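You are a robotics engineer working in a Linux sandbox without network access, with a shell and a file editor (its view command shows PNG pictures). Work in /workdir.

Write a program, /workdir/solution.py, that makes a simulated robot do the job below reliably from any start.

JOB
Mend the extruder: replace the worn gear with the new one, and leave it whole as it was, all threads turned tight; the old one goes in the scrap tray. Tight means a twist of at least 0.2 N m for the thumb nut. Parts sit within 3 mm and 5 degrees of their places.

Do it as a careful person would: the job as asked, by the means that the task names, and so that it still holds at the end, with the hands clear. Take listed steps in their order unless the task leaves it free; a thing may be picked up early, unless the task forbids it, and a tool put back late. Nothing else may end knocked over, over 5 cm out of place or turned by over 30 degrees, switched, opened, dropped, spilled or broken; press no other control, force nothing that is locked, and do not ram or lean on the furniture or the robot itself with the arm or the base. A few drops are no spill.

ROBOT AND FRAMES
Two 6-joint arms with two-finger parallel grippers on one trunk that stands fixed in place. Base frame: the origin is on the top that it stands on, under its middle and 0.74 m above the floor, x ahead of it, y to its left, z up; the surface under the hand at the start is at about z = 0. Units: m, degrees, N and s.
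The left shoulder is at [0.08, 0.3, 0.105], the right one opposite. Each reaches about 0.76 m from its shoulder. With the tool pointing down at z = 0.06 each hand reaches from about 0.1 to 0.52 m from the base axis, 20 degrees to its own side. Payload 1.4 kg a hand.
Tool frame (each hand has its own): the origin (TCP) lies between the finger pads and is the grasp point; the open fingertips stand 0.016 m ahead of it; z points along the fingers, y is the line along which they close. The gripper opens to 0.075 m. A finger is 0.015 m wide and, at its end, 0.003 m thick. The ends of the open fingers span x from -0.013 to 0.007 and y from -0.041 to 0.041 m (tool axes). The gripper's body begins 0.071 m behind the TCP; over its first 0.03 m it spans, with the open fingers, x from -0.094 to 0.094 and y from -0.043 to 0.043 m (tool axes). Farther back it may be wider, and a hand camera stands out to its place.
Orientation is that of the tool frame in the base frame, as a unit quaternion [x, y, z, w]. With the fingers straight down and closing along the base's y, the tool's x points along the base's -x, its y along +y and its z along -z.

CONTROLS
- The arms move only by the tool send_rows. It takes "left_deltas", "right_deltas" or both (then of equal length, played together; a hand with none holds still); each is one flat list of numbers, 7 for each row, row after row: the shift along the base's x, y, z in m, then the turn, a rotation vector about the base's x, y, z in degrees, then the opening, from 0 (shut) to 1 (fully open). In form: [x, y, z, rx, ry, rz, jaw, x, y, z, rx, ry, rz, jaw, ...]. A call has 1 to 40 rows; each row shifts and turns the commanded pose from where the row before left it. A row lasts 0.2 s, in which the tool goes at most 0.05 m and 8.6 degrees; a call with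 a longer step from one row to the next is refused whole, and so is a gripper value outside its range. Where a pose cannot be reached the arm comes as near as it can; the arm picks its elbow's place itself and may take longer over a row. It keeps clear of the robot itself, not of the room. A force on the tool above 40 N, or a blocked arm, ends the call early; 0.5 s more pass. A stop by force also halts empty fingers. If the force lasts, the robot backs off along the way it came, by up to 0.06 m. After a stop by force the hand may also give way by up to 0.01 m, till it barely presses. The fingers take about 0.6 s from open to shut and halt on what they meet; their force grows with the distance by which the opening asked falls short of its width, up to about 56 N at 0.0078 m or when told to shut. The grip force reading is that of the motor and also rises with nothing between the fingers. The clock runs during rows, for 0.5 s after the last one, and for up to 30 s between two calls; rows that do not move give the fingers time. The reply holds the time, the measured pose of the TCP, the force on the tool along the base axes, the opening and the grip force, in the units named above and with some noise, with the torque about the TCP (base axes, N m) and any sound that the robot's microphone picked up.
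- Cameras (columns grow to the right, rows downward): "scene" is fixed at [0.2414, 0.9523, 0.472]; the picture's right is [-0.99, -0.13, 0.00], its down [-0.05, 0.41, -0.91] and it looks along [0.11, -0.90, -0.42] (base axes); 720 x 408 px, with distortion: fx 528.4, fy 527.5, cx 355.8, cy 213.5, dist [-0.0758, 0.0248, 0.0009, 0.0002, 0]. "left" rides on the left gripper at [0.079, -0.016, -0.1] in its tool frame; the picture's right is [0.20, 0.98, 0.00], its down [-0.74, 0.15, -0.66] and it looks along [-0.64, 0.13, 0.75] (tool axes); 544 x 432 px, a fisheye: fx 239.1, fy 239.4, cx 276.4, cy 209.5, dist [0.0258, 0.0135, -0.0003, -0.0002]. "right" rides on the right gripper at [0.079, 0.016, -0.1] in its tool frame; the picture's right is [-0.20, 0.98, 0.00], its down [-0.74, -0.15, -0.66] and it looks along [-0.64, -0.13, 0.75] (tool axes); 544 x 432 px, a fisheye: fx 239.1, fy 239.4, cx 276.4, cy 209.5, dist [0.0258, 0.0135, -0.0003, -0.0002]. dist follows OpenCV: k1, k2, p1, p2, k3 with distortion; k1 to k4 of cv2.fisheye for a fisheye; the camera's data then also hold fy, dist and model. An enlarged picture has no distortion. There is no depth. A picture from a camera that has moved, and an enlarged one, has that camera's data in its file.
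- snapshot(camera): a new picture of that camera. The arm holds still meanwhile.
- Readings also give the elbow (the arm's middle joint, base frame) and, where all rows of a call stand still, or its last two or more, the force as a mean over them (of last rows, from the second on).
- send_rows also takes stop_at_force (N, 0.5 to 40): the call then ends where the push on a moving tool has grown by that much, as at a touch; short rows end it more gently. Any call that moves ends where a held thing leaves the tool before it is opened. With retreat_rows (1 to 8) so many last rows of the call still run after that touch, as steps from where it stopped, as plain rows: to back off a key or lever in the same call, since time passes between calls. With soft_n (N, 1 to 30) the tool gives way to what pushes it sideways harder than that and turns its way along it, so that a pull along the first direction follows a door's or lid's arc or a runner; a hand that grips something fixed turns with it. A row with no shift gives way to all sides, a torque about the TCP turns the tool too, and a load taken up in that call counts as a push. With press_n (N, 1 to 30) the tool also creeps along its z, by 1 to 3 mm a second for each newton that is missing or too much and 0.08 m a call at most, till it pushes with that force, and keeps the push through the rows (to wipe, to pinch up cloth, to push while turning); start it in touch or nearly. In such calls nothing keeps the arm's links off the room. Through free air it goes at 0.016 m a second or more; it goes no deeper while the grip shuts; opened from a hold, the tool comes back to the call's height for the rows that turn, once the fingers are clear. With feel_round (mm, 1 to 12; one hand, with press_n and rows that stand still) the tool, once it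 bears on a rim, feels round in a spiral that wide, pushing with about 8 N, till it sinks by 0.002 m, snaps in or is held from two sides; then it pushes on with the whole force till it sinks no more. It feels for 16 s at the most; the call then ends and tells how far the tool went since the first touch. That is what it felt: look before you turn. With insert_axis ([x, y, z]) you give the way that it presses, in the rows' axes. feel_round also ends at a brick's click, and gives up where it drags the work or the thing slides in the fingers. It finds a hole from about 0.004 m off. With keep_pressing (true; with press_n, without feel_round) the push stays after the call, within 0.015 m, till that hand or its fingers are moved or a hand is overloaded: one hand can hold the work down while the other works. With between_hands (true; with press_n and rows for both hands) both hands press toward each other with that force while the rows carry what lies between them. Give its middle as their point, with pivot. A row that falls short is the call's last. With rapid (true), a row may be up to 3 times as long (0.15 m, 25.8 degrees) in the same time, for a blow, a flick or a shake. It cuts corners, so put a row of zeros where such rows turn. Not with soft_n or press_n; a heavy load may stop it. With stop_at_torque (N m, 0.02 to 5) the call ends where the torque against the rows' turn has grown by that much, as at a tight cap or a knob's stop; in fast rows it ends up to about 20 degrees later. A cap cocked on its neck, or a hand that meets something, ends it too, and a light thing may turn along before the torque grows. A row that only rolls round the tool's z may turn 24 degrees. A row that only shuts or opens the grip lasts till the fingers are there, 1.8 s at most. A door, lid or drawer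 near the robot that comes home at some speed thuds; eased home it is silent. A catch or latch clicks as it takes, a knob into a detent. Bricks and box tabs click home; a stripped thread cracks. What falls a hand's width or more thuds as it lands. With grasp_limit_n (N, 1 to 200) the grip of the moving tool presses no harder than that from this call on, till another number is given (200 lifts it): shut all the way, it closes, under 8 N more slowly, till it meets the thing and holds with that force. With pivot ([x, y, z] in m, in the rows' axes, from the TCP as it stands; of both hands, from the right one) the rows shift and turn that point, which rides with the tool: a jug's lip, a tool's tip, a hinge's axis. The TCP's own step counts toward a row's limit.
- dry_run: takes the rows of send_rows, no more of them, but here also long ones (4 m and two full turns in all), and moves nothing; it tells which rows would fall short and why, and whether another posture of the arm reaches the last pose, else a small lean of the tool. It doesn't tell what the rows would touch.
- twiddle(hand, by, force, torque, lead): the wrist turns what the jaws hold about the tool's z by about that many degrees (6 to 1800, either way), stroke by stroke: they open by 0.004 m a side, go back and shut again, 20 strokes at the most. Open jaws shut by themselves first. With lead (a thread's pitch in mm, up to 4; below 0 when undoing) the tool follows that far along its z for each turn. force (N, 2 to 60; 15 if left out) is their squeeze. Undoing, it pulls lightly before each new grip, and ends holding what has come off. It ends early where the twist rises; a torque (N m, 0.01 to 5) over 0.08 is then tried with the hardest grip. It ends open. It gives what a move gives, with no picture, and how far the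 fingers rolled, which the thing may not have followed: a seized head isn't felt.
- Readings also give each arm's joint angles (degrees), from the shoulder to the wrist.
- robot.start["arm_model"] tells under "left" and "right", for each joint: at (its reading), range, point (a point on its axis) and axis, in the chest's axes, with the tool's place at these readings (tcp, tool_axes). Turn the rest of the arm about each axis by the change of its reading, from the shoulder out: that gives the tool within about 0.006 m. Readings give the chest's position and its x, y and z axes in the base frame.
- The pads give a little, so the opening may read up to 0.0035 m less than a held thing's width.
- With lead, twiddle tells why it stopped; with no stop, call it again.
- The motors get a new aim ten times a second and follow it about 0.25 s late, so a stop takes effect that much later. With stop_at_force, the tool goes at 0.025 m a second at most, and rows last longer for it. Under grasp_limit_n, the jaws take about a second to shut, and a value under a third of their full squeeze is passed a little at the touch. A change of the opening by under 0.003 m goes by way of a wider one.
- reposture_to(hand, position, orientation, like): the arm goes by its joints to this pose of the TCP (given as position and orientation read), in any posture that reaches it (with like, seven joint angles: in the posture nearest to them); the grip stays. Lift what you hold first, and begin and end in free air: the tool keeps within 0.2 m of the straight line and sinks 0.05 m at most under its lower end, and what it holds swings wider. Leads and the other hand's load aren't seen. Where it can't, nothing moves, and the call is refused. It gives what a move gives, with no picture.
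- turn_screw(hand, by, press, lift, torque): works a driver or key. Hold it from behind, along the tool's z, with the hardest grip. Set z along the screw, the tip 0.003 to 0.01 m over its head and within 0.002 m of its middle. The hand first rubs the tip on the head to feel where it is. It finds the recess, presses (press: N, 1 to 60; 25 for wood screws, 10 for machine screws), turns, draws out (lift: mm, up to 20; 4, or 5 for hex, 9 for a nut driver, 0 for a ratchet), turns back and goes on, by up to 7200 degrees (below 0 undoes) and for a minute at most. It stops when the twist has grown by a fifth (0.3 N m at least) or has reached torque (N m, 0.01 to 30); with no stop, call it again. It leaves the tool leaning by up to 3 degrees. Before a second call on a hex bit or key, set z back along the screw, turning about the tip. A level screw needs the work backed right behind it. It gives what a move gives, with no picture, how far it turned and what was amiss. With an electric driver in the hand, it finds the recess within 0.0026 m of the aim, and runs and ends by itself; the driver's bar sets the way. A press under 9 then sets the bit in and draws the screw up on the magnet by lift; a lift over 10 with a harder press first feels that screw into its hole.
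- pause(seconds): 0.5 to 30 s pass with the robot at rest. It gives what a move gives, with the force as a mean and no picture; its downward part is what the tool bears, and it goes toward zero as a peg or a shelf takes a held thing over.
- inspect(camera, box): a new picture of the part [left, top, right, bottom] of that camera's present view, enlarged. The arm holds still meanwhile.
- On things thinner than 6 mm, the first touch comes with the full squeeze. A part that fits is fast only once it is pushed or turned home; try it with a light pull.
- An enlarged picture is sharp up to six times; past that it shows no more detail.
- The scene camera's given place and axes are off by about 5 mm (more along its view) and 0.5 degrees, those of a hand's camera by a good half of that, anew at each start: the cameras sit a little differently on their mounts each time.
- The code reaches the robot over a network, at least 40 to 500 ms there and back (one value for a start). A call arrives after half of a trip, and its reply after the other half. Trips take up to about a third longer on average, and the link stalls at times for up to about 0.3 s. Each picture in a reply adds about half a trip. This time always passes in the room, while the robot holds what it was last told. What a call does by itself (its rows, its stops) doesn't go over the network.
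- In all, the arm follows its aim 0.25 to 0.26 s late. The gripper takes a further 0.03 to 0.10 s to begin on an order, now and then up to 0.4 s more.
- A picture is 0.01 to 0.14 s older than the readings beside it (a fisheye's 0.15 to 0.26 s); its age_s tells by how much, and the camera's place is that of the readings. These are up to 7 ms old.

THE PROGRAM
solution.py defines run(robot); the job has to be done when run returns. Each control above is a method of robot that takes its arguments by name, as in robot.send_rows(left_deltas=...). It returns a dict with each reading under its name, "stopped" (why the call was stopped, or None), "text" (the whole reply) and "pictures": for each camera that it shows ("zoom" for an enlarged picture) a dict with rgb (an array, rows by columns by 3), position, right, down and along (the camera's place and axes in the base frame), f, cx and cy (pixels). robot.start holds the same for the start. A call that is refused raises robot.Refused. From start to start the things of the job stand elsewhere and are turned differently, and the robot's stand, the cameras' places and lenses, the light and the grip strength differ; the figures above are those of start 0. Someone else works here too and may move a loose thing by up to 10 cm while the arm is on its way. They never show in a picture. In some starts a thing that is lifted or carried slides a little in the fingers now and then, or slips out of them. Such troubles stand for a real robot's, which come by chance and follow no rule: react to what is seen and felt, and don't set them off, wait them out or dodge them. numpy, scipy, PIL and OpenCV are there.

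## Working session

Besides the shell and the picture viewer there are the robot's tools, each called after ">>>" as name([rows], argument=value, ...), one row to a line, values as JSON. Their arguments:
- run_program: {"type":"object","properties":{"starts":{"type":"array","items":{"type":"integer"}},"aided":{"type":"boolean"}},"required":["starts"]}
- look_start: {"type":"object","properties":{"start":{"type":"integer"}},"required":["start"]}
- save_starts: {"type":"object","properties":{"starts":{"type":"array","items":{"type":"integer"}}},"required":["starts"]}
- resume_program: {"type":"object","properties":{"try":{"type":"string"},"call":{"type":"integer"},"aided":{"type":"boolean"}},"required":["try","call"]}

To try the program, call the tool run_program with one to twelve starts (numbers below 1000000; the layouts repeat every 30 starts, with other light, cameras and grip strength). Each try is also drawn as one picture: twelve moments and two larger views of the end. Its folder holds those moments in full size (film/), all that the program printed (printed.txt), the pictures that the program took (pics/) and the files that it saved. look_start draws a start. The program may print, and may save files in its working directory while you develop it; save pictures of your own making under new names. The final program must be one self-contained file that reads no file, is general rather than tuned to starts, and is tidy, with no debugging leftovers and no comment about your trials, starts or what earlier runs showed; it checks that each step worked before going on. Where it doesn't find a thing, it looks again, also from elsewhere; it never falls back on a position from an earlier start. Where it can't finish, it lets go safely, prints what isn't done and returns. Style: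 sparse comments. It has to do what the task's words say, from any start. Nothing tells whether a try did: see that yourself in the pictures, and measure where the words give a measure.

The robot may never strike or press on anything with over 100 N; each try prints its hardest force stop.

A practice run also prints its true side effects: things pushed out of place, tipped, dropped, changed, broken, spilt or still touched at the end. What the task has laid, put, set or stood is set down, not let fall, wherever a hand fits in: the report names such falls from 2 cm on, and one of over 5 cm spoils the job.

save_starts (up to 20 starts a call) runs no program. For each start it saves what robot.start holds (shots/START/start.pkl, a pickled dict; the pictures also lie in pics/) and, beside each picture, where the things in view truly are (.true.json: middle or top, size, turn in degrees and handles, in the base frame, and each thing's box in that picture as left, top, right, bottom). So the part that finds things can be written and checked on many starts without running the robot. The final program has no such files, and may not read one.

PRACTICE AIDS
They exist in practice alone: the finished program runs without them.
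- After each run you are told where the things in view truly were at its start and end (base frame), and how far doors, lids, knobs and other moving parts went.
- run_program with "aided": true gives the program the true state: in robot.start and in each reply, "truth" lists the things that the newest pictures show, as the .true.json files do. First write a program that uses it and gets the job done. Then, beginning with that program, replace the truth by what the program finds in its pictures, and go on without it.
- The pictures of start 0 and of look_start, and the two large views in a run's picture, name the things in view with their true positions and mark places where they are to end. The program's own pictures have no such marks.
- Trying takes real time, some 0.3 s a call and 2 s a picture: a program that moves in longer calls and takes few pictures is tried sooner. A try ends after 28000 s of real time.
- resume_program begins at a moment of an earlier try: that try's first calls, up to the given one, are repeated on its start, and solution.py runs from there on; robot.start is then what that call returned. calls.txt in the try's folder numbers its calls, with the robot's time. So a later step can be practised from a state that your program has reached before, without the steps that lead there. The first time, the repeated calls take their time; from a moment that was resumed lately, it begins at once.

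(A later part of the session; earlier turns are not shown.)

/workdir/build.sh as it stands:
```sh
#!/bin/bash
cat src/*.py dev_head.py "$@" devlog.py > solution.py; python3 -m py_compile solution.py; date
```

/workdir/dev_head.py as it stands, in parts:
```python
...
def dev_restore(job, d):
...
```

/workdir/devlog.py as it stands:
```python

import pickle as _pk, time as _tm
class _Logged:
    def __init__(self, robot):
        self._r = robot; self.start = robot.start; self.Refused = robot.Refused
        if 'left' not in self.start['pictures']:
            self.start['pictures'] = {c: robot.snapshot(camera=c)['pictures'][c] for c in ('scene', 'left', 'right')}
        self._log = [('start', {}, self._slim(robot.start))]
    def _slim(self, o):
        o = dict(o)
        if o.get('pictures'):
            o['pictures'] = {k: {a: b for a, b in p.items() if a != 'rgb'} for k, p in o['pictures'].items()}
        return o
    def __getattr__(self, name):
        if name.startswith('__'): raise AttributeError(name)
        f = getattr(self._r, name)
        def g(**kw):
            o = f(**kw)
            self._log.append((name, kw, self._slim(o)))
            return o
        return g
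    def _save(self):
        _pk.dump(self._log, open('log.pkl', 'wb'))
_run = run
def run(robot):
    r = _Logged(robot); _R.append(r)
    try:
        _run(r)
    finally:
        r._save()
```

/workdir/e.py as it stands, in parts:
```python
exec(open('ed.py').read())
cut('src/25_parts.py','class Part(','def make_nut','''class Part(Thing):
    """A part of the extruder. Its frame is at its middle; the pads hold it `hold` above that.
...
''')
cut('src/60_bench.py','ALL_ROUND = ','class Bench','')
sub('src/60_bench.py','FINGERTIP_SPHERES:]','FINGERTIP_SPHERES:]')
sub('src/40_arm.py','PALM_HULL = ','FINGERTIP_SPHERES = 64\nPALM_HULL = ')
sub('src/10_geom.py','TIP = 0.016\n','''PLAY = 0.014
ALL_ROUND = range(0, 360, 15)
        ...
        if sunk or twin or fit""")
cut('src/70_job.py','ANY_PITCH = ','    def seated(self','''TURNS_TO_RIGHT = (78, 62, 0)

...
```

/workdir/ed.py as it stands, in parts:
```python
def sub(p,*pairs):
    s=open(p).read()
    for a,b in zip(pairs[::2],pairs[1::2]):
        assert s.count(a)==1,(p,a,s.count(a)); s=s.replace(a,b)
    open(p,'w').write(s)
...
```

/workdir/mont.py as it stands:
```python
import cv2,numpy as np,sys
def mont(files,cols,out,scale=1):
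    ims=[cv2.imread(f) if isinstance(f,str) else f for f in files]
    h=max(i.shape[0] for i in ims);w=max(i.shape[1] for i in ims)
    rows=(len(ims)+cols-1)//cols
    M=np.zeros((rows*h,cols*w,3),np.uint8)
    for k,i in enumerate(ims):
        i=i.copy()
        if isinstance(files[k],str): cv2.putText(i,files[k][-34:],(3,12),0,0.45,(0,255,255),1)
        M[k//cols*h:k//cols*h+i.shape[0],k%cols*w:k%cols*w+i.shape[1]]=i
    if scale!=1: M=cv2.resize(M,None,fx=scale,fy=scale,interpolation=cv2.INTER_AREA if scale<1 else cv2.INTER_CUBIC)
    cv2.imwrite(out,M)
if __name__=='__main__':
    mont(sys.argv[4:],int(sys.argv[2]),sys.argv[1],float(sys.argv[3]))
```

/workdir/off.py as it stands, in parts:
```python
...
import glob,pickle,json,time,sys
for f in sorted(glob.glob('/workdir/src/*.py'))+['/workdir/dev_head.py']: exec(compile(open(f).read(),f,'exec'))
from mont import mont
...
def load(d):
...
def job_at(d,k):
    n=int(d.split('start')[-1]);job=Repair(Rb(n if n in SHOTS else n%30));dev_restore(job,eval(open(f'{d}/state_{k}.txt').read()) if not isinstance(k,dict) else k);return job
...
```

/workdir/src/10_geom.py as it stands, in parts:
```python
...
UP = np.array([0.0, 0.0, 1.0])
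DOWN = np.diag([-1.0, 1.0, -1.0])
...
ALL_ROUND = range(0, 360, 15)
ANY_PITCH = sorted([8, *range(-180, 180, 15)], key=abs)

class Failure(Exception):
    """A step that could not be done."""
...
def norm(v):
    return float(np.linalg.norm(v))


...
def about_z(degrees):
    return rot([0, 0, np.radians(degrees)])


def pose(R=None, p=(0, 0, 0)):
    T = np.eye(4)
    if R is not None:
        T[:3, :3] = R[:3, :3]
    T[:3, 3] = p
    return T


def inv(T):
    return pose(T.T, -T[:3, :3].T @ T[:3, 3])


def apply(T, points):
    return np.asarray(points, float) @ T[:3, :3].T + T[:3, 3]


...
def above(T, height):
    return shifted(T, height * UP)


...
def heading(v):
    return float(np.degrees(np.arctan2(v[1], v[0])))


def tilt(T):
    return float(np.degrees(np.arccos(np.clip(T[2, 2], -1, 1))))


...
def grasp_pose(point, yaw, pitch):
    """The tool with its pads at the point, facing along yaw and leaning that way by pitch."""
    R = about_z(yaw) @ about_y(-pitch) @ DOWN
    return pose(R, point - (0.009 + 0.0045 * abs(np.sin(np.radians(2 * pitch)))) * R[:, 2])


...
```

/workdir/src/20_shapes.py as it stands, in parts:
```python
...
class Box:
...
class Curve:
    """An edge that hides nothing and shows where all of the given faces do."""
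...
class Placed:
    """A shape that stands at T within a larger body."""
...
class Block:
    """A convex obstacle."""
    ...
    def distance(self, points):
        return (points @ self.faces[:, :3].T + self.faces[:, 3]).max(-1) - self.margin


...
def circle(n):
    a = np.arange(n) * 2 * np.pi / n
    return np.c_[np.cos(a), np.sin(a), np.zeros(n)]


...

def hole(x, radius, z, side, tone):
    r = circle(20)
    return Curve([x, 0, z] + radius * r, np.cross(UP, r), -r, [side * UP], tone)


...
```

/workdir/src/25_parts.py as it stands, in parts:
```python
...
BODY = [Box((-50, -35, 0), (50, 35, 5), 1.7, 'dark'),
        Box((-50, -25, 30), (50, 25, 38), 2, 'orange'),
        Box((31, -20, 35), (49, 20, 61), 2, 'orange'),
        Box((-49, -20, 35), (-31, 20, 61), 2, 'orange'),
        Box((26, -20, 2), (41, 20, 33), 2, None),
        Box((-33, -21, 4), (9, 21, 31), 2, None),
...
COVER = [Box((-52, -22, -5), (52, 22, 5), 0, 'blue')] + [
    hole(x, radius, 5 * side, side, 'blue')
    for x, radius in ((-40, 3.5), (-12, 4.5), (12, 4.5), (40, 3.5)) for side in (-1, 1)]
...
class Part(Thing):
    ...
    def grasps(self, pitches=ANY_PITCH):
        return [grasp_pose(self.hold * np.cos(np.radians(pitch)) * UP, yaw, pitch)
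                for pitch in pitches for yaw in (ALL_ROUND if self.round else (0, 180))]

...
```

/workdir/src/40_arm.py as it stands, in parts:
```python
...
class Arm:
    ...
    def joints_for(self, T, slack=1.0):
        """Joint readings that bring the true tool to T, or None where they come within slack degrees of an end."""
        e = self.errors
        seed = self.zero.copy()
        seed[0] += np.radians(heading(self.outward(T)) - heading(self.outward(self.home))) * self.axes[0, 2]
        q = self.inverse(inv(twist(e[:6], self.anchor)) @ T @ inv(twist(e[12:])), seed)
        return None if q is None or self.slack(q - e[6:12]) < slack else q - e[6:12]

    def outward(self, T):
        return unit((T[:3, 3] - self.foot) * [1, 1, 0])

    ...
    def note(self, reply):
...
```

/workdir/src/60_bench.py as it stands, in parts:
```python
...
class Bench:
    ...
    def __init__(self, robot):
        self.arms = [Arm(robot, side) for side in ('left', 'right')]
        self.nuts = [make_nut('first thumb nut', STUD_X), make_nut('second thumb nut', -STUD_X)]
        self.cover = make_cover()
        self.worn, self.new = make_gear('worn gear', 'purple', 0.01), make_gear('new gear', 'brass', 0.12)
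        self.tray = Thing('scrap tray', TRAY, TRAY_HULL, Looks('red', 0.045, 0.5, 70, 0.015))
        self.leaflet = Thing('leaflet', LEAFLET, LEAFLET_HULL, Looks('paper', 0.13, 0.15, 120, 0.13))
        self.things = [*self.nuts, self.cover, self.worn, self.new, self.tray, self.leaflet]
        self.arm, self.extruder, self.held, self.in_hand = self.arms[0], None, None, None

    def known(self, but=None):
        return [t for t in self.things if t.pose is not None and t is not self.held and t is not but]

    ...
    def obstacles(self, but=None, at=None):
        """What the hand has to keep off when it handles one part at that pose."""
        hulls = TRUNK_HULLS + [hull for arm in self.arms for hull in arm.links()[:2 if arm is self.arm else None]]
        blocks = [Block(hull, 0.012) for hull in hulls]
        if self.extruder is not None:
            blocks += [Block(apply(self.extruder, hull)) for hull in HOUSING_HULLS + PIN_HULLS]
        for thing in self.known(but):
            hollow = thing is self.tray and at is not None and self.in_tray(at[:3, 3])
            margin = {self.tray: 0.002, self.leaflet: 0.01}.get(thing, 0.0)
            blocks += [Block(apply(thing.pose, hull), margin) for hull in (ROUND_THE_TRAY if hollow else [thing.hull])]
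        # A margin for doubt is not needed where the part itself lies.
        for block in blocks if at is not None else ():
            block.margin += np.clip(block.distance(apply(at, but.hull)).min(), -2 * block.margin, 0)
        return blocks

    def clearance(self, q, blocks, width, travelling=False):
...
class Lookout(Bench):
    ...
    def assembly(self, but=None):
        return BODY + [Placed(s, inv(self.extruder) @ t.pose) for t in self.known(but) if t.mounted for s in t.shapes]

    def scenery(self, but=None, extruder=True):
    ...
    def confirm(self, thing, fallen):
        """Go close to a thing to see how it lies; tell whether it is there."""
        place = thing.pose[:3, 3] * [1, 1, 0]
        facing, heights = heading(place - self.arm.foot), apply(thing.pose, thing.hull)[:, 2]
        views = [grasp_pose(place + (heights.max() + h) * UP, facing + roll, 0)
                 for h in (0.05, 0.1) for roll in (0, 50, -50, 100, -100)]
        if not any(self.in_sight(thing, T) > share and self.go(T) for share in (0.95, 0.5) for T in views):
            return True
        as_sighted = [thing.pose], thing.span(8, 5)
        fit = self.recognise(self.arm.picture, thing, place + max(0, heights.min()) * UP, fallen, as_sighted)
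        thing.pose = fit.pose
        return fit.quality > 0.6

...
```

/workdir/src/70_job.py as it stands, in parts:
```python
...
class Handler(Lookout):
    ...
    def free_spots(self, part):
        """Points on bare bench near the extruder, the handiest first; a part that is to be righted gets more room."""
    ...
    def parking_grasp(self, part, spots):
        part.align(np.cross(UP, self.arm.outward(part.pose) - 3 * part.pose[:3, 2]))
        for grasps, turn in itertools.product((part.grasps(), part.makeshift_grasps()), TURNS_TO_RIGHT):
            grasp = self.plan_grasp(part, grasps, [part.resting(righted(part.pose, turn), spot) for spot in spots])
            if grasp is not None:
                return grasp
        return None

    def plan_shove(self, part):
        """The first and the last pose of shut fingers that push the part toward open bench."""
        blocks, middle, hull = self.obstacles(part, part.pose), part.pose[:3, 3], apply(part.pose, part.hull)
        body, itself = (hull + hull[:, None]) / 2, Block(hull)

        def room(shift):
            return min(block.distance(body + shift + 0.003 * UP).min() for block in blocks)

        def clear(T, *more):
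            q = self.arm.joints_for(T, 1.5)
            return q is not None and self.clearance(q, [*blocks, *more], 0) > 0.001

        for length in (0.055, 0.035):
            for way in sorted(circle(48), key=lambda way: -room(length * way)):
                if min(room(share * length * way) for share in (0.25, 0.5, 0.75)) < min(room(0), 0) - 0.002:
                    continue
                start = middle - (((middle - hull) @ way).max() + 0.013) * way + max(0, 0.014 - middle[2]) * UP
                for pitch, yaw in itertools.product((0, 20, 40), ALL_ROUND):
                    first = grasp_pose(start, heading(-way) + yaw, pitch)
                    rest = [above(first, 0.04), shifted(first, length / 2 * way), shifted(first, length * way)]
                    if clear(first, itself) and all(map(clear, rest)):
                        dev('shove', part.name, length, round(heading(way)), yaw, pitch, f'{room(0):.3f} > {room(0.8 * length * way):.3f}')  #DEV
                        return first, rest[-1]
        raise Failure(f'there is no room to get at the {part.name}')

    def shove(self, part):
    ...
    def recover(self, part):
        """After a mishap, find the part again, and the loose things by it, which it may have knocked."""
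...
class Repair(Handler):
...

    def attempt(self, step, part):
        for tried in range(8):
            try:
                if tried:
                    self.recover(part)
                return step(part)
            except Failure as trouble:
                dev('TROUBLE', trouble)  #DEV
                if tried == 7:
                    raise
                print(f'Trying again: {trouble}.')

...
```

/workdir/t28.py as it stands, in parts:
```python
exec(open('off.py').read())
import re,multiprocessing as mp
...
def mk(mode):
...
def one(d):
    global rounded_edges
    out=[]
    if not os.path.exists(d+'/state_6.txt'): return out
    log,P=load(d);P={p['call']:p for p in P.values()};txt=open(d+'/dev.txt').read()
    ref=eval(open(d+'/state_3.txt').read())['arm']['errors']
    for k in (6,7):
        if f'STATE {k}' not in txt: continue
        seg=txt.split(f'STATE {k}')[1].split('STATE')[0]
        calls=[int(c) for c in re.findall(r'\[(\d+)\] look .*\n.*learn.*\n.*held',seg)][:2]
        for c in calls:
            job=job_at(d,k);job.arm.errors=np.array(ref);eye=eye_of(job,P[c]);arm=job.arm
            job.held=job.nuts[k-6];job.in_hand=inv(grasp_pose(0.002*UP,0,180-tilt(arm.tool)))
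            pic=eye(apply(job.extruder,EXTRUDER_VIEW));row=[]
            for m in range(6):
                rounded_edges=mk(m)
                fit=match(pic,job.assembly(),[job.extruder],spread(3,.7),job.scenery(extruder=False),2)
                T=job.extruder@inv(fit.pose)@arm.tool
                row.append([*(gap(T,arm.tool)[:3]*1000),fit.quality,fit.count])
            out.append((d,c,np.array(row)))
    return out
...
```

```bash
cd /workdir && f=runs/023_start22/dev.txt; n=$(grep -n "DROP" $f | head -1| cut -d: -f1); sed -n "$n,$((n+62))p" $f | cut -c1-150 | grep -v "False"; echo; f=runs/023_start0/dev.txt; n=$(grep -n "DROP" $f | tail -1| cut -d: -f1); sed -n "$n,\$p" $f | cut -c1-150 | grep -v "False\|sighting\|examine new gear 0.[0-5]" | head -60
```

```text
[70] DROP first thumb nut [ 0.288 -0.151  0.109]
[70] stopped: test drop of the first thumb nut
[70] TROUBLE the arm was stopped (test drop of the first thumb nut)
[73] sighting first thumb nut [0.215, -0.092, 0.0] 0.38
[74] examine first thumb nut 0.84 152 tone 0.99 tilt 180 [215.1, -90.0, 7.9] 0.75/118/1 0.84/152/180
[74] way 0 12 0.001 of 0.000
[76] examine first thumb nut 0.85 155 tone 1.00 tilt 180 [213.7, -88.3, 8.4] 0.73/115/0 0.84/154/180 0.85/155/180
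[76]   truth first thumb nut est-true [-10.3  -7.3   0.4] tilt 179.9 180
[77] examine scrap tray 0.85 127 tone 0.92 tilt 0 [167.8, -8.7, 0.5]
[77] measure [-1.61 -1.18 1.02 -0.05 -1.11 -0.12]
[77]   truth scrap tray est-true [-10.2  -7.7 -14.5] tilt 0.3 0
[78] plan first thumb nut tilt 180>118 lean 30>44 w 0.027 [  6.  -6. -16.] 1.13 1.61
[79] way 2 19 0.002 of 0.001
[81] examine first thumb nut 0.87 143 tone 0.97 tilt 179 [216.3, -88.6, 9.6]
[81] measure [2.66 -0.35 1.21 0.14 -0.74 0.00]
[81]   truth first thumb nut est-true [-7.7 -7.6  1.6] tilt 179.4 180
[82] steer [0.01 -0.55 -1.43 0.00 0.26 -0.04] [-0.4  1.2  1.7]
[84] gripped 0.0136 [-2.45 0.86 2.98 1.37 1.25 0.60] [ 0.9 -2.7  5. ]
[84] TROUBLE the fingers missed the first thumb nut
[88] sighting first thumb nut [0.168, -0.063, 0.0] 0.41
[89] examine first thumb nut 0.42 52 tone 0.79 tilt 85 [176.8, -70.9, 8.3] 0.11/17/2 0.39/54/83
[89] sighting first thumb nut [0.149, -0.059, 0.0] 0.41
[90] examine first thumb nut 0.53 67 tone 0.91 tilt 86 [139.0, -56.6, 7.7] 0.14/23/1 0.50/62/86
[90] sighting first thumb nut [0.113, -0.048, 0.0] 0.37
[91] examine first thumb nut 0.52 61 tone 0.99 tilt 86 [117.9, -51.4, -6.0] 0.29/23/2 0.52/61/86
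[92] sighting first thumb nut [0.113, -0.037, 0.0] 0.44
[93] examine first thumb nut 0.36 40 tone 0.88 tilt 101 [112.7, -39.1, 15.5] 0.18/25/1 0.36/40/101
[93] sighting first thumb nut [0.322, -0.111, 0.0] 0.35
[94] examine first thumb nut 0.32 28 tone 0.93 tilt 22 [316.3, -121.2, 6.8] 0.25/22/0 0.32/28/22
[94] sighting first thumb nut [0.12, -0.008, 0.0] 0.33
[95] examine first thumb nut 0.60 62 tone 0.83 tilt 76 [124.9, 1.7, 15.1] 0.13/20/2 0.60/62/76
[95] way 2 20 -0.001 of -0.002
[97] sighting first thumb nut [0.208, -0.089, 0.0] 0.51
[98] examine first thumb nut 0.80 150 tone 1.00 tilt 180 [211.6, -85.6, 7.8] 0.69/109/0 0.80/150/180
[98] way 0 2 0.031 of 0.020
[100] examine first thumb nut 0.85 149 tone 1.00 tilt 180 [211.2, -85.0, 8.1] 0.70/101/0 0.84/147/180 0.85/149/180
[100]   truth first thumb nut est-true [-10.8  -7.    0.1] tilt 179.9 180
[101] examine scrap tray 0.93 157 tone 0.93 tilt 0 [164.7, -6.6, 0.6]
[101] measure [-3.12 2.08 0.14 0.00 0.20 -2.18]
[101]   truth scrap tray est-true [-10.3  -6.6 -14.4] tilt 0.3 0
[102] TROUBLE there is no room to get at the first thumb nut
[104] sighting first thumb nut [0.212, -0.089, 0.0] 0.46
[105] examine first thumb nut 0.80 152 tone 1.00 tilt 180 [211.6, -85.2, 8.1] 0.74/120/0 0.80/152/180
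[105] way 0 1 0.032 of 0.020
[107] examine first thumb nut 0.82 155 tone 1.00 tilt 180 [211.5, -85.5, 8.4] 0.74/120/0 0.81/153/180 0.82/155/180
[107]   truth first thumb nut est-true [-10.5  -7.5   0.4] tilt 179.9 180
[108] examine scrap tray 0.96 163 tone 0.93 tilt 0 [164.9, -7.2, 0.3]
[108] measure [0.23 -0.61 -0.37 -0.11 0.05 -0.06]
[108]   truth scrap tray est-true [-10.1  -7.2 -14.7] tilt 0.4 0

[280] DROP new gear [0.323 0.184 0.123]
[280] stopped: test drop of the new gear
[280] TROUBLE the arm was stopped (test drop of the new gear)
[283] examine new gear 0.97 156 tone 0.61 tilt 0 [123.5, 256.9, 10.4] 0.97/156/0 0.97/156/180
[283] way 0 16 0.005 of 0.004
[287] examine new gear 0.91 143 tone 0.89 tilt 0 [123.3, 257.0, 10.3] 0.91/143/0 0.91/143/0
[287] way 0 1 0.005 of 0.004
[289] way 0 20 0.020 of 0.011
[296] examine new gear 0.94 148 tone 0.89 tilt 180 [123.4, 257.1, 10.4] 0.94/147/0 0.94/148/180
[296] way 0 21 0.005 of 0.004
[298] way 0 16 0.012 of 0.011
[301] examine new gear 0.96 156 tone 0.84 tilt 180 [123.1, 256.7, 10.4] 0.96/156/0 0.96/156/180
[301] way 0 17 0.005 of 0.004
[305] examine new gear 0.92 144 tone 0.89 tilt 180 [123.3, 256.9, 10.3] 0.90/142/0 0.92/144/180
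[305] way 0 1 0.005 of 0.004
[307] way 0 16 0.012 of 0.011
[310] examine new gear 0.98 159 tone 0.56 tilt 180 [123.9, 257.4, 10.4] 0.98/158/0 0.98/159/180
[310] way 0 16 0.006 of 0.005
[314] examine new gear 0.92 144 tone 0.89 tilt 0 [123.3, 256.9, 10.2] 0.92/144/0 0.92/144/180
[314] way 0 1 0.005 of 0.004
[316] way 0 28 0.023 of 0.011
[320] examine new gear 0.92 145 tone 0.89 tilt 180 [123.4, 257.2, 10.4] 0.92/145/0 0.92/145/180
[320] way 0 30 0.005 of 0.004
[322] way 0 13 0.019 of 0.011
[325] examine new gear 0.71 35 tone 0.71 tilt 119 [377.5, 202.7, 12.0] 0.28/35/1 0.59/17/119
[327] examine new gear 0.66 46 tone 0.76 tilt 89 [283.7, 149.1, 45.3] 0.29/40/1 0.66/46/89
[329] examine new gear 0.92 144 tone 0.89 tilt 180 [123.4, 257.0, 10.3] 0.92/144/0 0.92/144/180
[329] way 0 14 0.005 of 0.004
[331] way 0 17 0.015 of 0.012
[336] examine new gear 0.76 65 tone 0.44 tilt 56 [318.4, 173.8, 46.2] 0.37/41/2 0.74/62/56
[336] way 0 18 0.023 of 0.017
[338] examine new gear 0.84 27 tone 0.16 tilt 162 [309.6, 164.1, 29.0] 0.28/43/1 0.75/30/150 0.54/57/65
[340] examine new gear 0.91 143 tone 0.89 tilt 0 [123.4, 257.1, 10.4] 0.91/143/0 0.91/143/0
[340] way 0 21 0.005 of 0.004
[342] way 0 17 0.021 of 0.012
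[346] examine new gear 0.80 12 tone 0.62 tilt 55 [354.2, 180.6, 13.0] 0.41/7/0 0.72/13/55
[349] examine new gear 0.92 144 tone 0.89 tilt 0 [123.4, 257.0, 10.3] 0.92/144/0 0.92/144/0
[349] way 0 18 0.007 of 0.006
[351] way 0 17 0.020 of 0.012
[355] examine new gear 1.00 17 tone 0.46 tilt 88 [309.2, 102.4, 2.9] 0.26/14/0 0.88/14/82
[358] examine new gear 0.94 148 tone 0.89 tilt 180 [123.3, 256.9, 10.3] 0.94/148/0 0.94/148/180
[358] way 0 18 0.006 of 0.005
[360] way 0 23 0.017 of 0.012
[364] examine new gear 0.93 146 tone 0.89 tilt 0 [123.3, 256.9, 10.2] 0.93/146/0 0.93/146/0
[364] way 0 24 0.009 of 0.008
[366] examine new gear 0.70 125 tone 0.75 tilt 1 [124.2, 257.3, 8.7] 0.49/75/5 0.53/80/158 0.55/94/7
[366]   truth new gear est-true [-3.8  0.3 -2.3] tilt 0.9 0
[367] TROUBLE there is no room to get at the new gear
[371] examine new gear 0.96 146 tone 0.90 tilt 4 [123.8, 256.9, 8.6] 0.96/146/4 0.95/145/6
[371] way 0 8 0.005 of 0.004
[375] examine new gear 0.93 146 tone 0.89 tilt 180 [123.4, 257.0, 10.3] 0.93/146/0 0.93/146/180
[375] way 0 4 0.005 of 0.004
[377] way 0 11 0.038 of 0.020
[380] examine new gear 0.72 79 tone 0.76 tilt 87 [276.2, 154.3, 50.8] 0.21/34/2 0.60/67/90
[382] examine new gear 0.70 78 tone 0.76 tilt 87 [276.3, 154.6, 50.0] 0.27/44/3 0.70/78/87
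[384] examine new gear 0.92 144 tone 0.89 tilt 0 [123.4, 257.0, 10.3] 0.92/144/0 0.92/144/0
[384] way 0 16 0.005 of 0.004
[386] way 0 13 0.045 of 0.020
[389] examine new gear 0.63 71 tone 0.74 tilt 91 [276.2, 155.2, 51.8] 0.27/44/1 0.63/71/91
[393] examine new gear 0.92 145 tone 0.89 tilt 0 [123.4, 257.0, 10.3] 0.92/145/0 0.92/145/180
```

```bash
cd /workdir; cat t27.py; cat > t29.py <<'P'
exec(open('off.py').read())
dev=lambda *a: None if a[-1] is False else print(*a)
def case(k):
    if k==0:
        job=job_at('runs/023_start22',0);part=job.nuts[0];part.mounted=False;part.pose=pose(DOWN,(.2113,-.0852,.008))
        job.tray.pose=pose(about_z(-2.3)@job.tray.pose[:3,:3],(.1648,-.007,0))
    else:
        job=job_at('runs/023_start0',4);part=job.new;part.pose=pose(None,(.1234,.257,.0105))
    return job,part
for k in (0,1):
  for PLAY in (.014,.008):
    job,part=case(k);job.arm.robot.snapshot=lambda camera:{'pictures':{camera:job.arm.robot.start['pictures'][camera]}}
    print(k,PLAY,'local',apply(inv(job.extruder),part.pose[:3,3])*1000,apply(inv(job.tray.pose),part.pose[:3,3])*1000,job.arm.foot)
    print(job.parking_grasp(part,job.free_spots(part)) is not None)
    try: job.plan_shove(part)
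    except Failure as e: print(e)
P
python3 t29.py & (mkdir -p /tmp/b && sed 's#/workdir/src/#/workdir/src_022/#' off.py > /tmp/b/off.py && sed "s#open('off.py')#open('/tmp/b/off.py')#" t25.py > t25b.py && python3 t25b.py 1 36); wait
```

```text
exec(open('off.py').read())
_dev=dev;dev=lambda *a: a[0]=='shove' and print(*a[2:],end=' ')
rng=np.random.default_rng(int(sys.argv[1]))
runs=[d for d in sorted(glob.glob('runs/01[57]_*')) if os.path.exists(d+'/state_7.txt')];N=0
for trial in range(int(sys.argv[2])):
    d=runs[rng.integers(len(runs))];k=[4,5,5,6][trial%4];job=job_at(d,k);part={4:job.new,5:job.cover,6:job.nuts[0]}[k];blocks=job.obstacles(part)
    for b in blocks: b.margin=0
    pts=(part.hull+part.hull[:,None]).reshape(-1,3)/2 if part.round else np.array(list(itertools.product(np.linspace(-.052,.052,30),np.linspace(-.022,.022,14),(-.005,.005))))
    # slide toward a wall until touching
    W=[job.extruder,job.tray.pose,job.leaflet.pose][0 if trial%4==1 else rng.integers(3 if part.round else 2)]
    while 1:
        s=rng.choice([-1,1]) if W is not job.leaflet.pose else -1;V=W@pose(about_z(90*rng.integers(2)*(W is job.tray.pose)))
        R=about_x(-s*rng.uniform(50,75)) if trial%4==1 else about_z(rng.normal()*5) if k==5 else about_z(rng.uniform(0,360))@about_y(90)
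        x=rng.uniform(-.03,.03)*(4 if W is job.leaflet.pose else 1)
        for y in np.arange(.03 if W is not job.leaflet.pose else .09,.125,.001):
            part.pose=part.resting(about_z(heading(V[:,0]))@R,apply(V,[x,s*y,0])*[1,1,0]+.0003*UP)
            if min(b.distance(apply(part.pose,pts)).min() for b in blocks)>0: break
        else: 
            if rng.random()<.2: W=job.extruder
            continue
        break
    t=time.time();spots=job.free_spots(part);part.align(np.cross(UP, job.arm.outward(part.pose) - 3 * part.pose[:3, 2]))
    if any(job.plan_grasp(part,g,[part.resting(part.pose[:3,:3],s) for s in spots]) is not None for g in (part.grasps(),part.makeshift_grasps())): N+=1;continue
    print(d[9:],part.name,round(tilt(part.pose)),'ETL'[[W is w for w in (job.extruder,job.tray.pose,job.leaflet.pose)].index(True)],round(y,3),end=': ');t=time.time()
    try:
        a,b=job.plan_shove(part);job.arm.width=0;print(job.way_to(above(a,.04)) is not None,end=' ')
    except Failure: print('NONE',end=' ')
    print(round(time.time()-t),flush=True)
print(N,'graspable')
0 0.014 local [-39.69 -49.08   8.  ] [62.38 66.16  8.6 ] [ 0.06 -0.3   0.  ]
False
there is no room to get at the first thumb nut
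0 0.008 local [-39.69 -49.08   8.  ] [62.38 66.16  8.6 ] [ 0.06 -0.3   0.  ]
False
there is no room to get at the first thumb nut
1 0.014 local [  77.91 -191.84   10.5 ] [  61.   -308.66    5.74] [0.06 0.3  0.  ]
False
there is no room to get at the new gear
1 0.008 local [  77.91 -191.84   10.5 ] [  61.   -308.66    5.74] [0.06 0.3  0.  ]
False
there is no room to get at the new gear
[1. 1. 1. 1.] 6.882428334818946
```

```bash
cd /workdir && cp src_022/20_shapes.py src/20_shapes.py && python3 - <<'P'
exec(open('/workdir/ed.py').read())
sub('src/20_shapes.py','''def hole(x,''','''def top_face(x, y, z, tone):
    edges = [Curve(np.linspace((a, 1 - b, z), (a, b - 1, z), round(0.8 * b)), (0, 1, 0), (1, 0, 0), [UP], tone)
             for a, b in ((x, y), (y, x))]
    return [Placed(edge, pose(about_z(90 * k))) for k, edge in enumerate(2 * edges)]


def hole(x,''')
sub('src/25_parts.py','''NUT = [''','''# Seen from above, the cover's lower edges are easily taken for its upper ones.
COVER_LANDMARKS = [Box((-52, -22, -5), (52, 22, 5), 0, None), *top_face(52, 22, 5, 'blue'), *COVER[1:]]
NUT = [''')
sub('src/60_bench.py','''        return BODY + [Placed(s, inv(self.extruder) @ t.pose) for t in self.known(but) if t.mounted for s in t.shapes]
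''','''        return BODY + [Placed(shape, inv(self.extruder) @ part.pose) for part in self.known(but) if part.mounted
                       for shape in (COVER_LANDMARKS if part is self.cover else part.shapes)]
''')
s=open('t28.py').read()
s=s.replace('range(6)','range(1)').replace('rounded_edges=mk(m)','pass').replace('t28.pkl','t28b.pkl')
open('t28b.py','w').write(s)
P
python3 t28b.py; d=runs/023_start22; python3 mont.py v/a.jpg 3 0.9 $d/f*_101_* $d/f*_81_* $(ls runs/023_start0/film/* | tail -1)
```

```text
206
0 z pct [-2.15 -1.15 -0.58  0.17  0.87  1.14  1.32] lat [1.09 2.13 2.96 3.44] q [0.69 0.73 0.85] n 172.0
```

View /workdir/v/a.jpg

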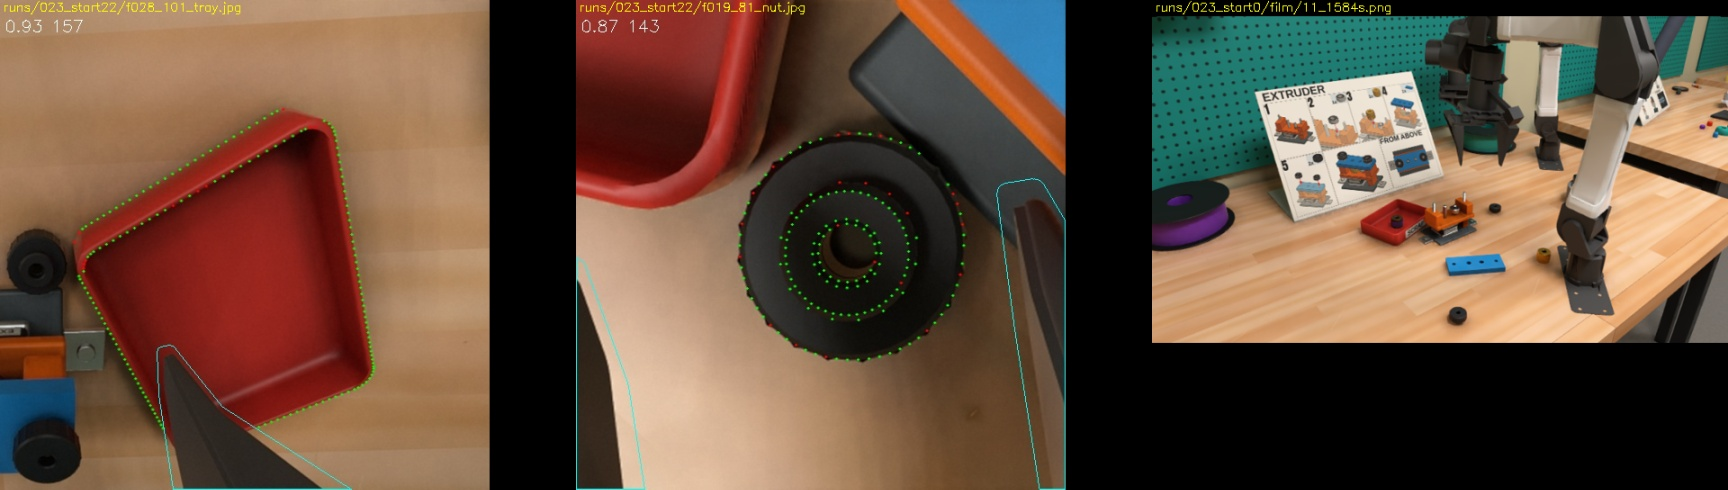

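```bash
cd /workdir; cat > t30.py <<'P'
exec(open('t29.py').read().split('for k in (0,1)')[0])
k=int(sys.argv[1]);job,part=case(k);arm=job.arm
blocks=job.obstacles(part,part.pose);hull=apply(part.pose,part.hull);middle=part.pose[:3,3];body=(hull+hull[:,None])/2;itself=Block(hull)
room=lambda s:min(b.distance(body+s+.003*UP).min() for b in blocks)
print('room0',room(0),[round(b.margin,4) for b in blocks])
for way in circle(24):
    r=[room(s*.035*way) for s in (.25,.5,1)]
    if min(r)<-.012: continue
    out=[]
    for g in (.013,.007):
        best=(-1,)
        start=middle-(((middle-hull)@way).max()+g)*way+max(0,.014-middle[2])*UP
        for pitch,yaw in itertools.product((0,20,40,50,-20,-30),ALL_ROUND):
            q=arm.joints_for(grasp_pose(start,heading(-way)+yaw,pitch),1.5)
            if q is not None: best=max(best,(round(float(job.clearance(q,[*blocks,itself],0))*1000,1),pitch,yaw),key=lambda b:b[0] if len(b)>1 else -999)
        out.append(best)
    print(round(heading(way)),np.round(np.array(r)*1000),out)
res=[]
for g in part.grasps():
    T=part.pose@g;q=arm.joints_for(T,1.5)
    if q is not None and T[2,2]<-.4: res.append((round(float(job.clearance(q,blocks,part.width+PLAY))*1000,1),round(180-tilt(T)),np.degrees(q).round().tolist(),arm.joints_for(above(T,.04),1.5) is not None))
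for r in sorted(res,reverse=True)[:6]: print(r)
P
python3 t30.py 0 > o1.txt & python3 t30.py 1 > o2.txt; wait; cat o1.txt o2.txt
```

```text
room0 0.0008806255025915772 [np.float64(0.012), np.float64(0.012), np.float64(0.012), np.float64(0.012), np.float64(0.012), np.float64(0.012), np.float64(0.012), np.float64(0.012), np.float64(0.012), np.float64(0.012), np.float64(0.012), np.float64(0.012), np.float64(0.012), np.float64(0.012), np.float64(0.012), np.float64(0.012), np.float64(0.0), np.float64(0.0), np.float64(0.0), np.float64(0.0), np.float64(0.0), np.float64(0.0), np.float64(0.0), np.float64(0.0), np.float64(0.0), np.float64(0.0), np.float64(0.0), np.float64(0.0), np.float64(0.0), np.float64(0.0), np.float64(0.002), np.float64(0.01)]
75 [-2. -4. -6.] [(8.3, 40, 105), (3.1, 40, 105)]
90 [-2. -4. -9.] [(9.0, 40, 90), (3.8, 40, 105)]
180 [ -6. -10.  -8.] [(-3.0, 50, 90), (1.2, 50, 90)]
-165 [-5. -7.  0.] [(-4.0, 20, 120), (-1.7, 50, 75)]
-150 [-4. -3.  7.] [(-7.0, 20, 105), (-3.5, 50, 315)]
-135 [-2. -1. 13.] [(-6.5, 40, 270), (-3.5, 50, 300)]
-120 [ 0.  3. 16.] [(-4.8, 20, 15), (-3.0, 20, 30)]
-105 [ 1.  5. 17.] [(-0.4, 40, 0), (-1.0, 20, 15)]
-90 [ 3.  7. 18.] [(0.8, 20, 345), (-0.6, 20, 345)]
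-75 [ 5. 10. 19.] [(-5.0, 40, 330), (-1.9, 40, 330)]
-60 [ 3.  6. 10.] [(-9.6, 20, 315), (-5.3, 40, 315)]
-45 [1. 1. 1.] [(-12.5, 20, 285), (-8.0, 40, 300)]
-30 [-1. -2. -2.] [(-12.8, 20, 255), (-9.3, 40, 270)]
-15 [-2. -2. -6.] [(-8.2, 0, 15), (-6.6, 20, 240)]
(-2.2, 15, [35.0, -2.0, 136.0, 43.0, 74.0, 110.0], True)
(-2.8, 45, [33.0, -4.0, 139.0, 31.0, 46.0, -66.0], True)
(-4.6, 45, [72.0, 12.0, 121.0, 60.0, 132.0, 106.0], True)
(-4.9, 30, [42.0, 8.0, 121.0, 56.0, 58.0, -95.0], True)
(-5.1, 30, [63.0, 11.0, 117.0, 63.0, 117.0, 109.0], True)
(-5.1, 30, [63.0, 6.0, 123.0, 54.0, 118.0, 93.0], True)
room0 0.0027585991080887953 [np.float64(0.012), np.float64(0.012), np.float64(0.012), np.float64(0.012), np.float64(0.012), np.float64(0.012), np.float64(0.012), np.float64(0.012), np.float64(0.012), np.float64(0.012), np.float64(0.012), np.float64(0.012), np.float64(0.012), np.float64(0.012), np.float64(0.012), np.float64(0.012), np.float64(0.0), np.float64(0.0), np.float64(0.0), np.float64(0.0), np.float64(0.0), np.float64(0.0), np.float64(0.0), np.float64(0.0), np.float64(0.0), np.float64(0.0), np.float64(0.0), np.float64(0.0), np.float64(0.0), np.float64(0.0), np.float64(0.002), np.float64(0.01)]
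0 [11. 19. 35.] [(-10.2, -30, 165), (-10.2, -30, 150)]
15 [10. 16. 30.] [(-8.8, -30, 165), (-7.3, -30, 150)]
30 [ 8. 13. 24.] [(-8.2, -30, 105), (-5.8, -30, 135)]
45 [ 6.  9. 16.] [(-6.1, -30, 135), (-5.7, -30, 90)]
60 [4. 5. 7.] [(-2.4, -30, 45), (-2.0, -30, 75)]
75 [ 2.  1. -2.] [(2.4, -30, 45), (1.4, -30, 105)]
90 [ -1.  -4. -10.] [(7.3, -30, 90), (3.2, -20, 90)]
-105 [ 1. -2. -6.] [(-2.3, -30, 315), (-1.2, -30, 315)]
-90 [3. 3. 3.] [(-5.0, -30, 300), (-3.2, -30, 300)]
-75 [ 5.  7. 12.] [(-6.8, -30, 285), (-6.0, -30, 285)]
-60 [ 7. 12. 20.] [(-11.3, -30, 255), (-6.8, -30, 255)]
-45 [ 9. 15. 28.] [(-14.2, -30, 240), (-8.7, -30, 240)]
-30 [10. 18. 33.] [(-16.3, -30, 225), (-10.4, -30, 225)]
-15 [11. 20. 37.] [(-13.6, -30, 195), (-10.1, -30, 195)]
(0.8, 30, [11.0, 7.0, 135.0, 72.0, 84.0, 11.0], True)
(-0.9, 30, [20.0, 8.0, 134.0, 72.0, 87.0, 5.0], True)
(-3.1, 30, [2.0, 5.0, 137.0, 71.0, 81.0, 16.0], True)
(-4.7, 30, [29.0, 8.0, 134.0, 72.0, 90.0, -0.0], True)
(-6.8, 30, [37.0, 7.0, 135.0, 72.0, 94.0, -6.0], True)
(-8.4, 30, [-7.0, 2.0, 140.0, 70.0, 78.0, 22.0], True)
```

```bash
cd /workdir && d=runs/023_start0; grep "^\[28[3-7]\]\|^\[36[4-7]\]" $d/dev.txt | grep -v False| cut -c1-140; python3 - <<'P'
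import pickle,re
L=pickle.load(open('/workdir/runs/023_start0/log.pkl','rb'))
for i in (284,288,365):
    o=L[i][2];print(o['left_position'],o['left_joint angles'],re.findall('out of reach.*',o['text']))
P
python3 mont.py v/a.jpg 3 0.7 $d/f*_283_* $d/f*_285_* $d/f*_366_* $d/pics/*28[56]_*
```

```text
[283] examine new gear 0.97 156 tone 0.61 tilt 0 [123.5, 256.9, 10.4] 0.97/156/0 0.97/156/180
[283] way 0 16 0.005 of 0.004
[285] examine new gear 0.38 46 tone 0.00 tilt 111 [126.0, 257.6, 12.2] 0.11/18/1 0.35/43/111 0.12/20/5
[286] sighting new gear [0.124, 0.26, 0.0] 0.40
[287] examine new gear 0.91 143 tone 0.89 tilt 0 [123.3, 257.0, 10.3] 0.91/143/0 0.91/143/0
[287] way 0 1 0.005 of 0.004
[364] examine new gear 0.93 146 tone 0.89 tilt 0 [123.3, 256.9, 10.2] 0.93/146/0 0.93/146/0
[364] way 0 24 0.009 of 0.008
[366] examine new gear 0.70 125 tone 0.75 tilt 1 [124.2, 257.3, 8.7] 0.49/75/5 0.53/80/158 0.55/94/7
[366]   truth new gear est-true [-3.8  0.3 -2.3] tilt 0.9 0
[367] TROUBLE there is no room to get at the new gear
[0.1344, 0.2645, 0.1313] [27.4, -38.0, 0.0, 127.6, 84.8, 88.6, -8.6] ["out of reach, approached as far as the arm can: row 16 (row 16: the arm would meet the robot's body; short by 0.006 m and 3.0 degrees)"]
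[0.1343, 0.2646, 0.1313] [27.4, -38.0, 0.0, 127.6, 84.8, 88.7, -8.5] []
[0.1601, 0.2684, 0.1011] [20.0, -22.9, 0.0, 129.2, 78.6, 89.8, -6.5] ["out of reach, approached as far as the arm can: row 21 (row 21: the arm would meet the robot's body; short by 0.004 m and 1.0 degrees)"][ WARN:0@0.017] global loadsave.cpp:275 findDecoder imread_('runs/023_start0/pics/*28[56]_*'): can't open/read file: check file path/integrity
Traceback (most recent call last):
  File "/workdir/mont.py", line 14, in <module>
    mont(sys.argv[4:],int(sys.argv[2]),sys.argv[1],float(sys.argv[3]))
    ~~~~^^^^^^^^^^^^^^^^^^^^^^^^^^^^^^^^^^^^^^^^^^^^^^^^^^^^^^^^^^^^^^
  File "/workdir/mont.py", line 4, in mont
    h=max(i.shape[0] for i in ims);w=max(i.shape[1] for i in ims)
  File "/workdir/mont.py", line 4, in <genexpr>
    h=max(i.shape[0] for i in ims);w=max(i.shape[1] for i in ims)
          ^^^^^^^
AttributeError: 'NoneType' object has no attribute 'shape'
```

View /workdir/v/a.jpg

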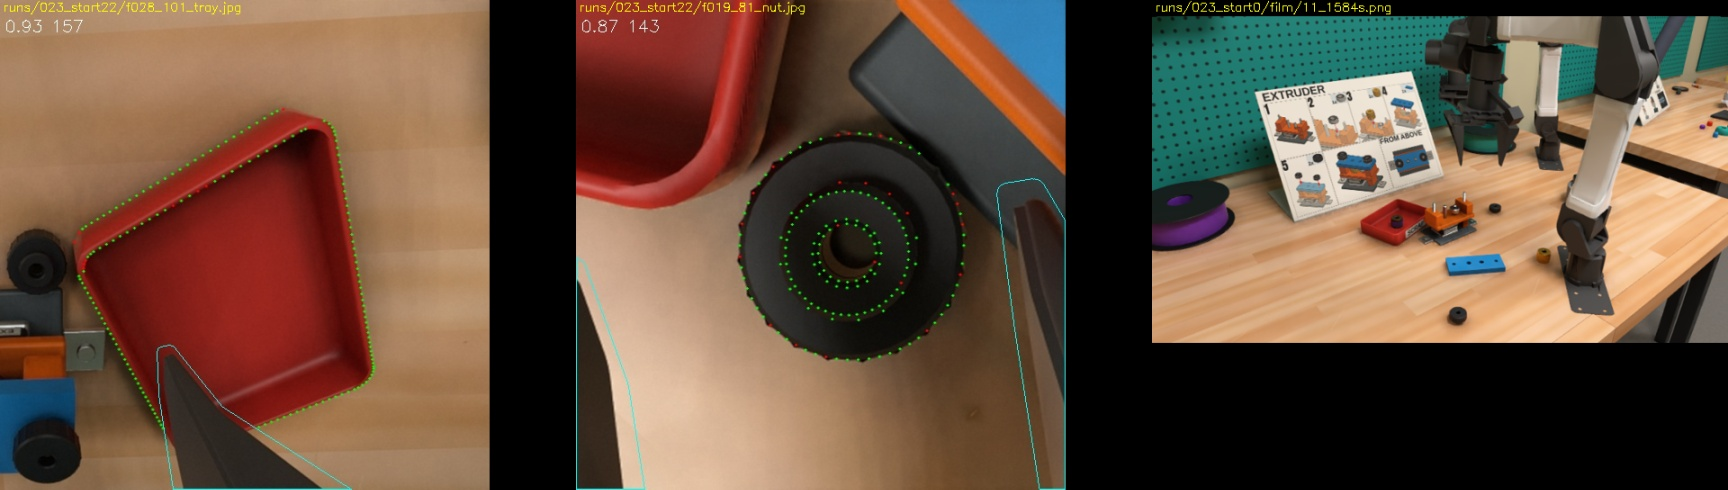

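```bash
cd /workdir && python3 - <<'P'
exec(open('/workdir/ed.py').read())
sub('src/10_geom.py','sorted([8, *range','sorted([8, -38, *range')
sub('src/60_bench.py','''self.arms[0], None, None, None
''','''self.arms[0], None, None, None
        self.boldness = 0.0
''','''            block.margin += np.clip(block.distance(apply(at, but.hull)).min(), -2 * block.margin, 0)
''','''            if block.margin:
                block.margin += np.clip(block.distance(apply(at, but.hull)).min(), -2 * block.margin, 0) - self.boldness
''','''        views = [grasp_pose(place + (heights.max() + h) * UP, facing + roll, 0)
''','''        lean = -20 if norm(place - self.arm.foot) < 0.15 else 0
        stand = place - 0.002 * lean * self.arm.outward(thing.pose)
        views = [grasp_pose(stand + (heights.max() + h) * UP, facing + roll, lean)
''')
sub('src/70_job.py','''        raise Failure(f'there is no room to get at the {part.name}')
''','''        self.boldness = min(0.006, self.boldness + 0.002)
        raise Failure(f'there is no room to get at the {part.name}')
''','itertools.product((0, 20, 40), ALL_ROUND)','itertools.product((0, 20, 40, -30), ALL_ROUND)',
'''    def attempt(self, step, part):
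''','''    def attempt(self, step, part):
        self.boldness = 0.0
''')
P
./final.sh; cut -c1-200 ex9.py | head -30; grep -n "send_rows" runs/023_start0/calls.txt | sed -n 1,2p | cut -c1-150; sed -n '278,284p' runs/023_start0/calls.txt | cut -c1-80;  sed -n '98,103p' runs/023_start22/calls.txt | cut -c1-80
```

```text
unused numpy
1739 lines
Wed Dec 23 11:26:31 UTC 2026
_S = {'side': 'left', 'arm': {'errors': [-0.005050568598463441, 0.006546020352722682, -0.0010033847771522986, 0.0021775788231239825, 0.004692135177999233, 0.007145735773484629, 0.005156489842447629, -
def run(robot):
    job = Repair(robot); dev_restore(job, _S); arm = job.arm
    arm.note(robot.start); arm.aim = arm.reading
    for nut in job.nuts:
        nut.pose, nut.mounted = job.extruder @ nut.seat, True
    for nut in job.nuts:
        s = Strokes(job, nut); mid = s.sweep / 2
        arm.grip(nut.width + PLAY); job.travel(s.at(mid - 30, 0.03)); job.look()
        arm.steer(s.at(mid - 30), (0.015, 0))
        idle = []
        for a in np.arange(mid - 24, mid, 4):
            arm.line(s.at(a)); idle.append(s.torque(a))
        arm.grip(0, grasp_limit_n=HARDEST)
        out = []
        for a in np.arange(mid, mid + 50, 2.5):
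            arm.line(s.at(a)); out.append(s.torque(a) - np.median(idle))
        print(nut.name, 'idle', np.round(idle, 2), 'undo', np.round(out, 2))
        arm.grip(nut.width + PLAY); arm.line(s.at(a, 0.03))
6:6 9.3 s send_rows
8:8 14.2 s send_rows
278 740.7 s send_rows
279 742.6 s send_rows
280 743.6 s send_rows
281 745.2 s send_rows
282 745.5 s snapshot
283 746.0 s inspect
284 756.4 s send_rows
98 283.8 s inspect
99 290.5 s send_rows
100 290.8 s inspect
101 296.5 s inspect
102 297.6 s snapshot
103 325.4 s send_rows
```

```bash
cd /workdir && cat > rs.py <<'P'
# python3 rs.py rundir k : ex11.py resumes step k with a recovery first
import sys
d,k=sys.argv[1],int(sys.argv[2])
open('ex11.py','w').write('_S = '+open(f'{d}/state_{k}.txt').read()+f'''
def run(robot):
    job = Repair(robot); dev_restore(job, _S); arm = job.arm
    arm.note(robot.start); arm.aim = arm.reading; arm.jaw = arm.width
    steps = job.steps()[{k}:{k + int(sys.argv[3])}]
    if {len(sys.argv) < 5}: job.recover(steps[0][2])
    for s in steps:
        job.attempt(*s[1:]); print('done', s[0])
''')
P
python3 rs.py runs/023_start0 4 1; ./build.sh ex11.py
```

```text
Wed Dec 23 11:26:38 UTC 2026
```

>>> resume_program(try="023_start0", call=281, aided=true)

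```text
start 0: the program crashed; ended at 1064 s after 71 calls; force stops 0; side effects: none; picture: runs/024_start0/film.png
truly, at the start (base frame, m): idler bearing middle [0.308, 0.167, 0.049], turned -135.0 degrees; new gear middle [0.356, 0.325, 0.011], turned 90.0 degrees; extruder cover middle [0.318, 0.177, 0.066], turned -135.0 degrees; thumb nut middle [0.346, 0.205, 0.079], turned -135.0 degrees; thumb nut middle [0.29, 0.148, 0.079], turned -135.0 degrees; worn gear middle [0.327, 0.185, 0.049], turned -135.0 degrees; scrap tray top [0.431, 0.176, 0.004], turned -116.0 degrees; filament reel middle [0.255, -0.396, 0.033], turned -135.0 degrees; scrap tray middle [0.431, 0.176, 0.015], turned -116.0 degrees; leaflet middle [0.578, -0.023, 0.133], turned -135.0 degrees
truly, at the end (base frame, m): idler bearing middle [0.308, 0.167, 0.049], turned -135.0 degrees; new gear middle [0.13, 0.282, 0.011], turned 72.0 degrees; extruder cover middle [0.257, 0.296, 0.005], turned -165.0 degrees; thumb nut middle [0.276, 0.441, 0.008], turned 69.0 degrees; thumb nut middle [0.222, 0.075, 0.008], turned -49.0 degrees; worn gear middle [0.431, 0.176, 0.015], turned 60.0 degrees; scrap tray top [0.431, 0.176, 0.004], turned -116.0 degrees; filament reel middle [0.255, -0.396, 0.033], turned -135.0 degrees; scrap tray middle [0.431, 0.176, 0.015], turned -116.0 degrees; leaflet middle [0.578, -0.023, 0.133], turned -135.0 degrees
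Trying again: there is no room to get at the new gear.
Trying again: there is no room to get at the new gear.
Trying again: there is no clear way for the arm.
Trying again: there is no clear way for the arm.
Trying again: there is no room to get at the new gear.
Trying again: there is no clear way for the arm.
Trying again: the arm was stopped (stopped in row 21 (left hand): the arm was blocked (forearm on something outside); the commanded pose is now the measured one).
Traceback (most recent call last):
  File "solution.py", line 1851, in run
    _run(r)
    ~~~~^^^
  File "solution.py", line 1823, in run
    job.attempt(*s[1:]); print('done', s[0])
    ~~~~~~~~~~~^^^^^^^^
  File "solution.py", line 1526, in attempt
    return step(part)
  File "solution.py", line 1619, in slide_on
    self.fetch(part, seat, yaws, (0, 8, 15, 25, -15))
    ~~~~~~~~~~^^^^^^^^^^^^^^^^^^^^^^^^^^^^^^^^^^^^^^^
  File "solution.py", line 1459, in fetch
    self.park(part)
    ~~~~~~~~~^^^^^^
  File "solution.py", line 1446, in park
    self.pick(part, grasp)
    ~~~~~~~~~^^^^^^^^^^^^^
  File "solution.py", line 1339, in pick
    self.travel(above(part.pose @ grasp, 0.04))
    ~~~~~~~~~~~^^^^^^^^^^^^^^^^^^^^^^^^^^^^^^^^
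  File "solution.py", line 1032, in travel
    raise Failure('there is no clear way for the arm')
<run_path>.Failure: there is no clear way for the arm
```

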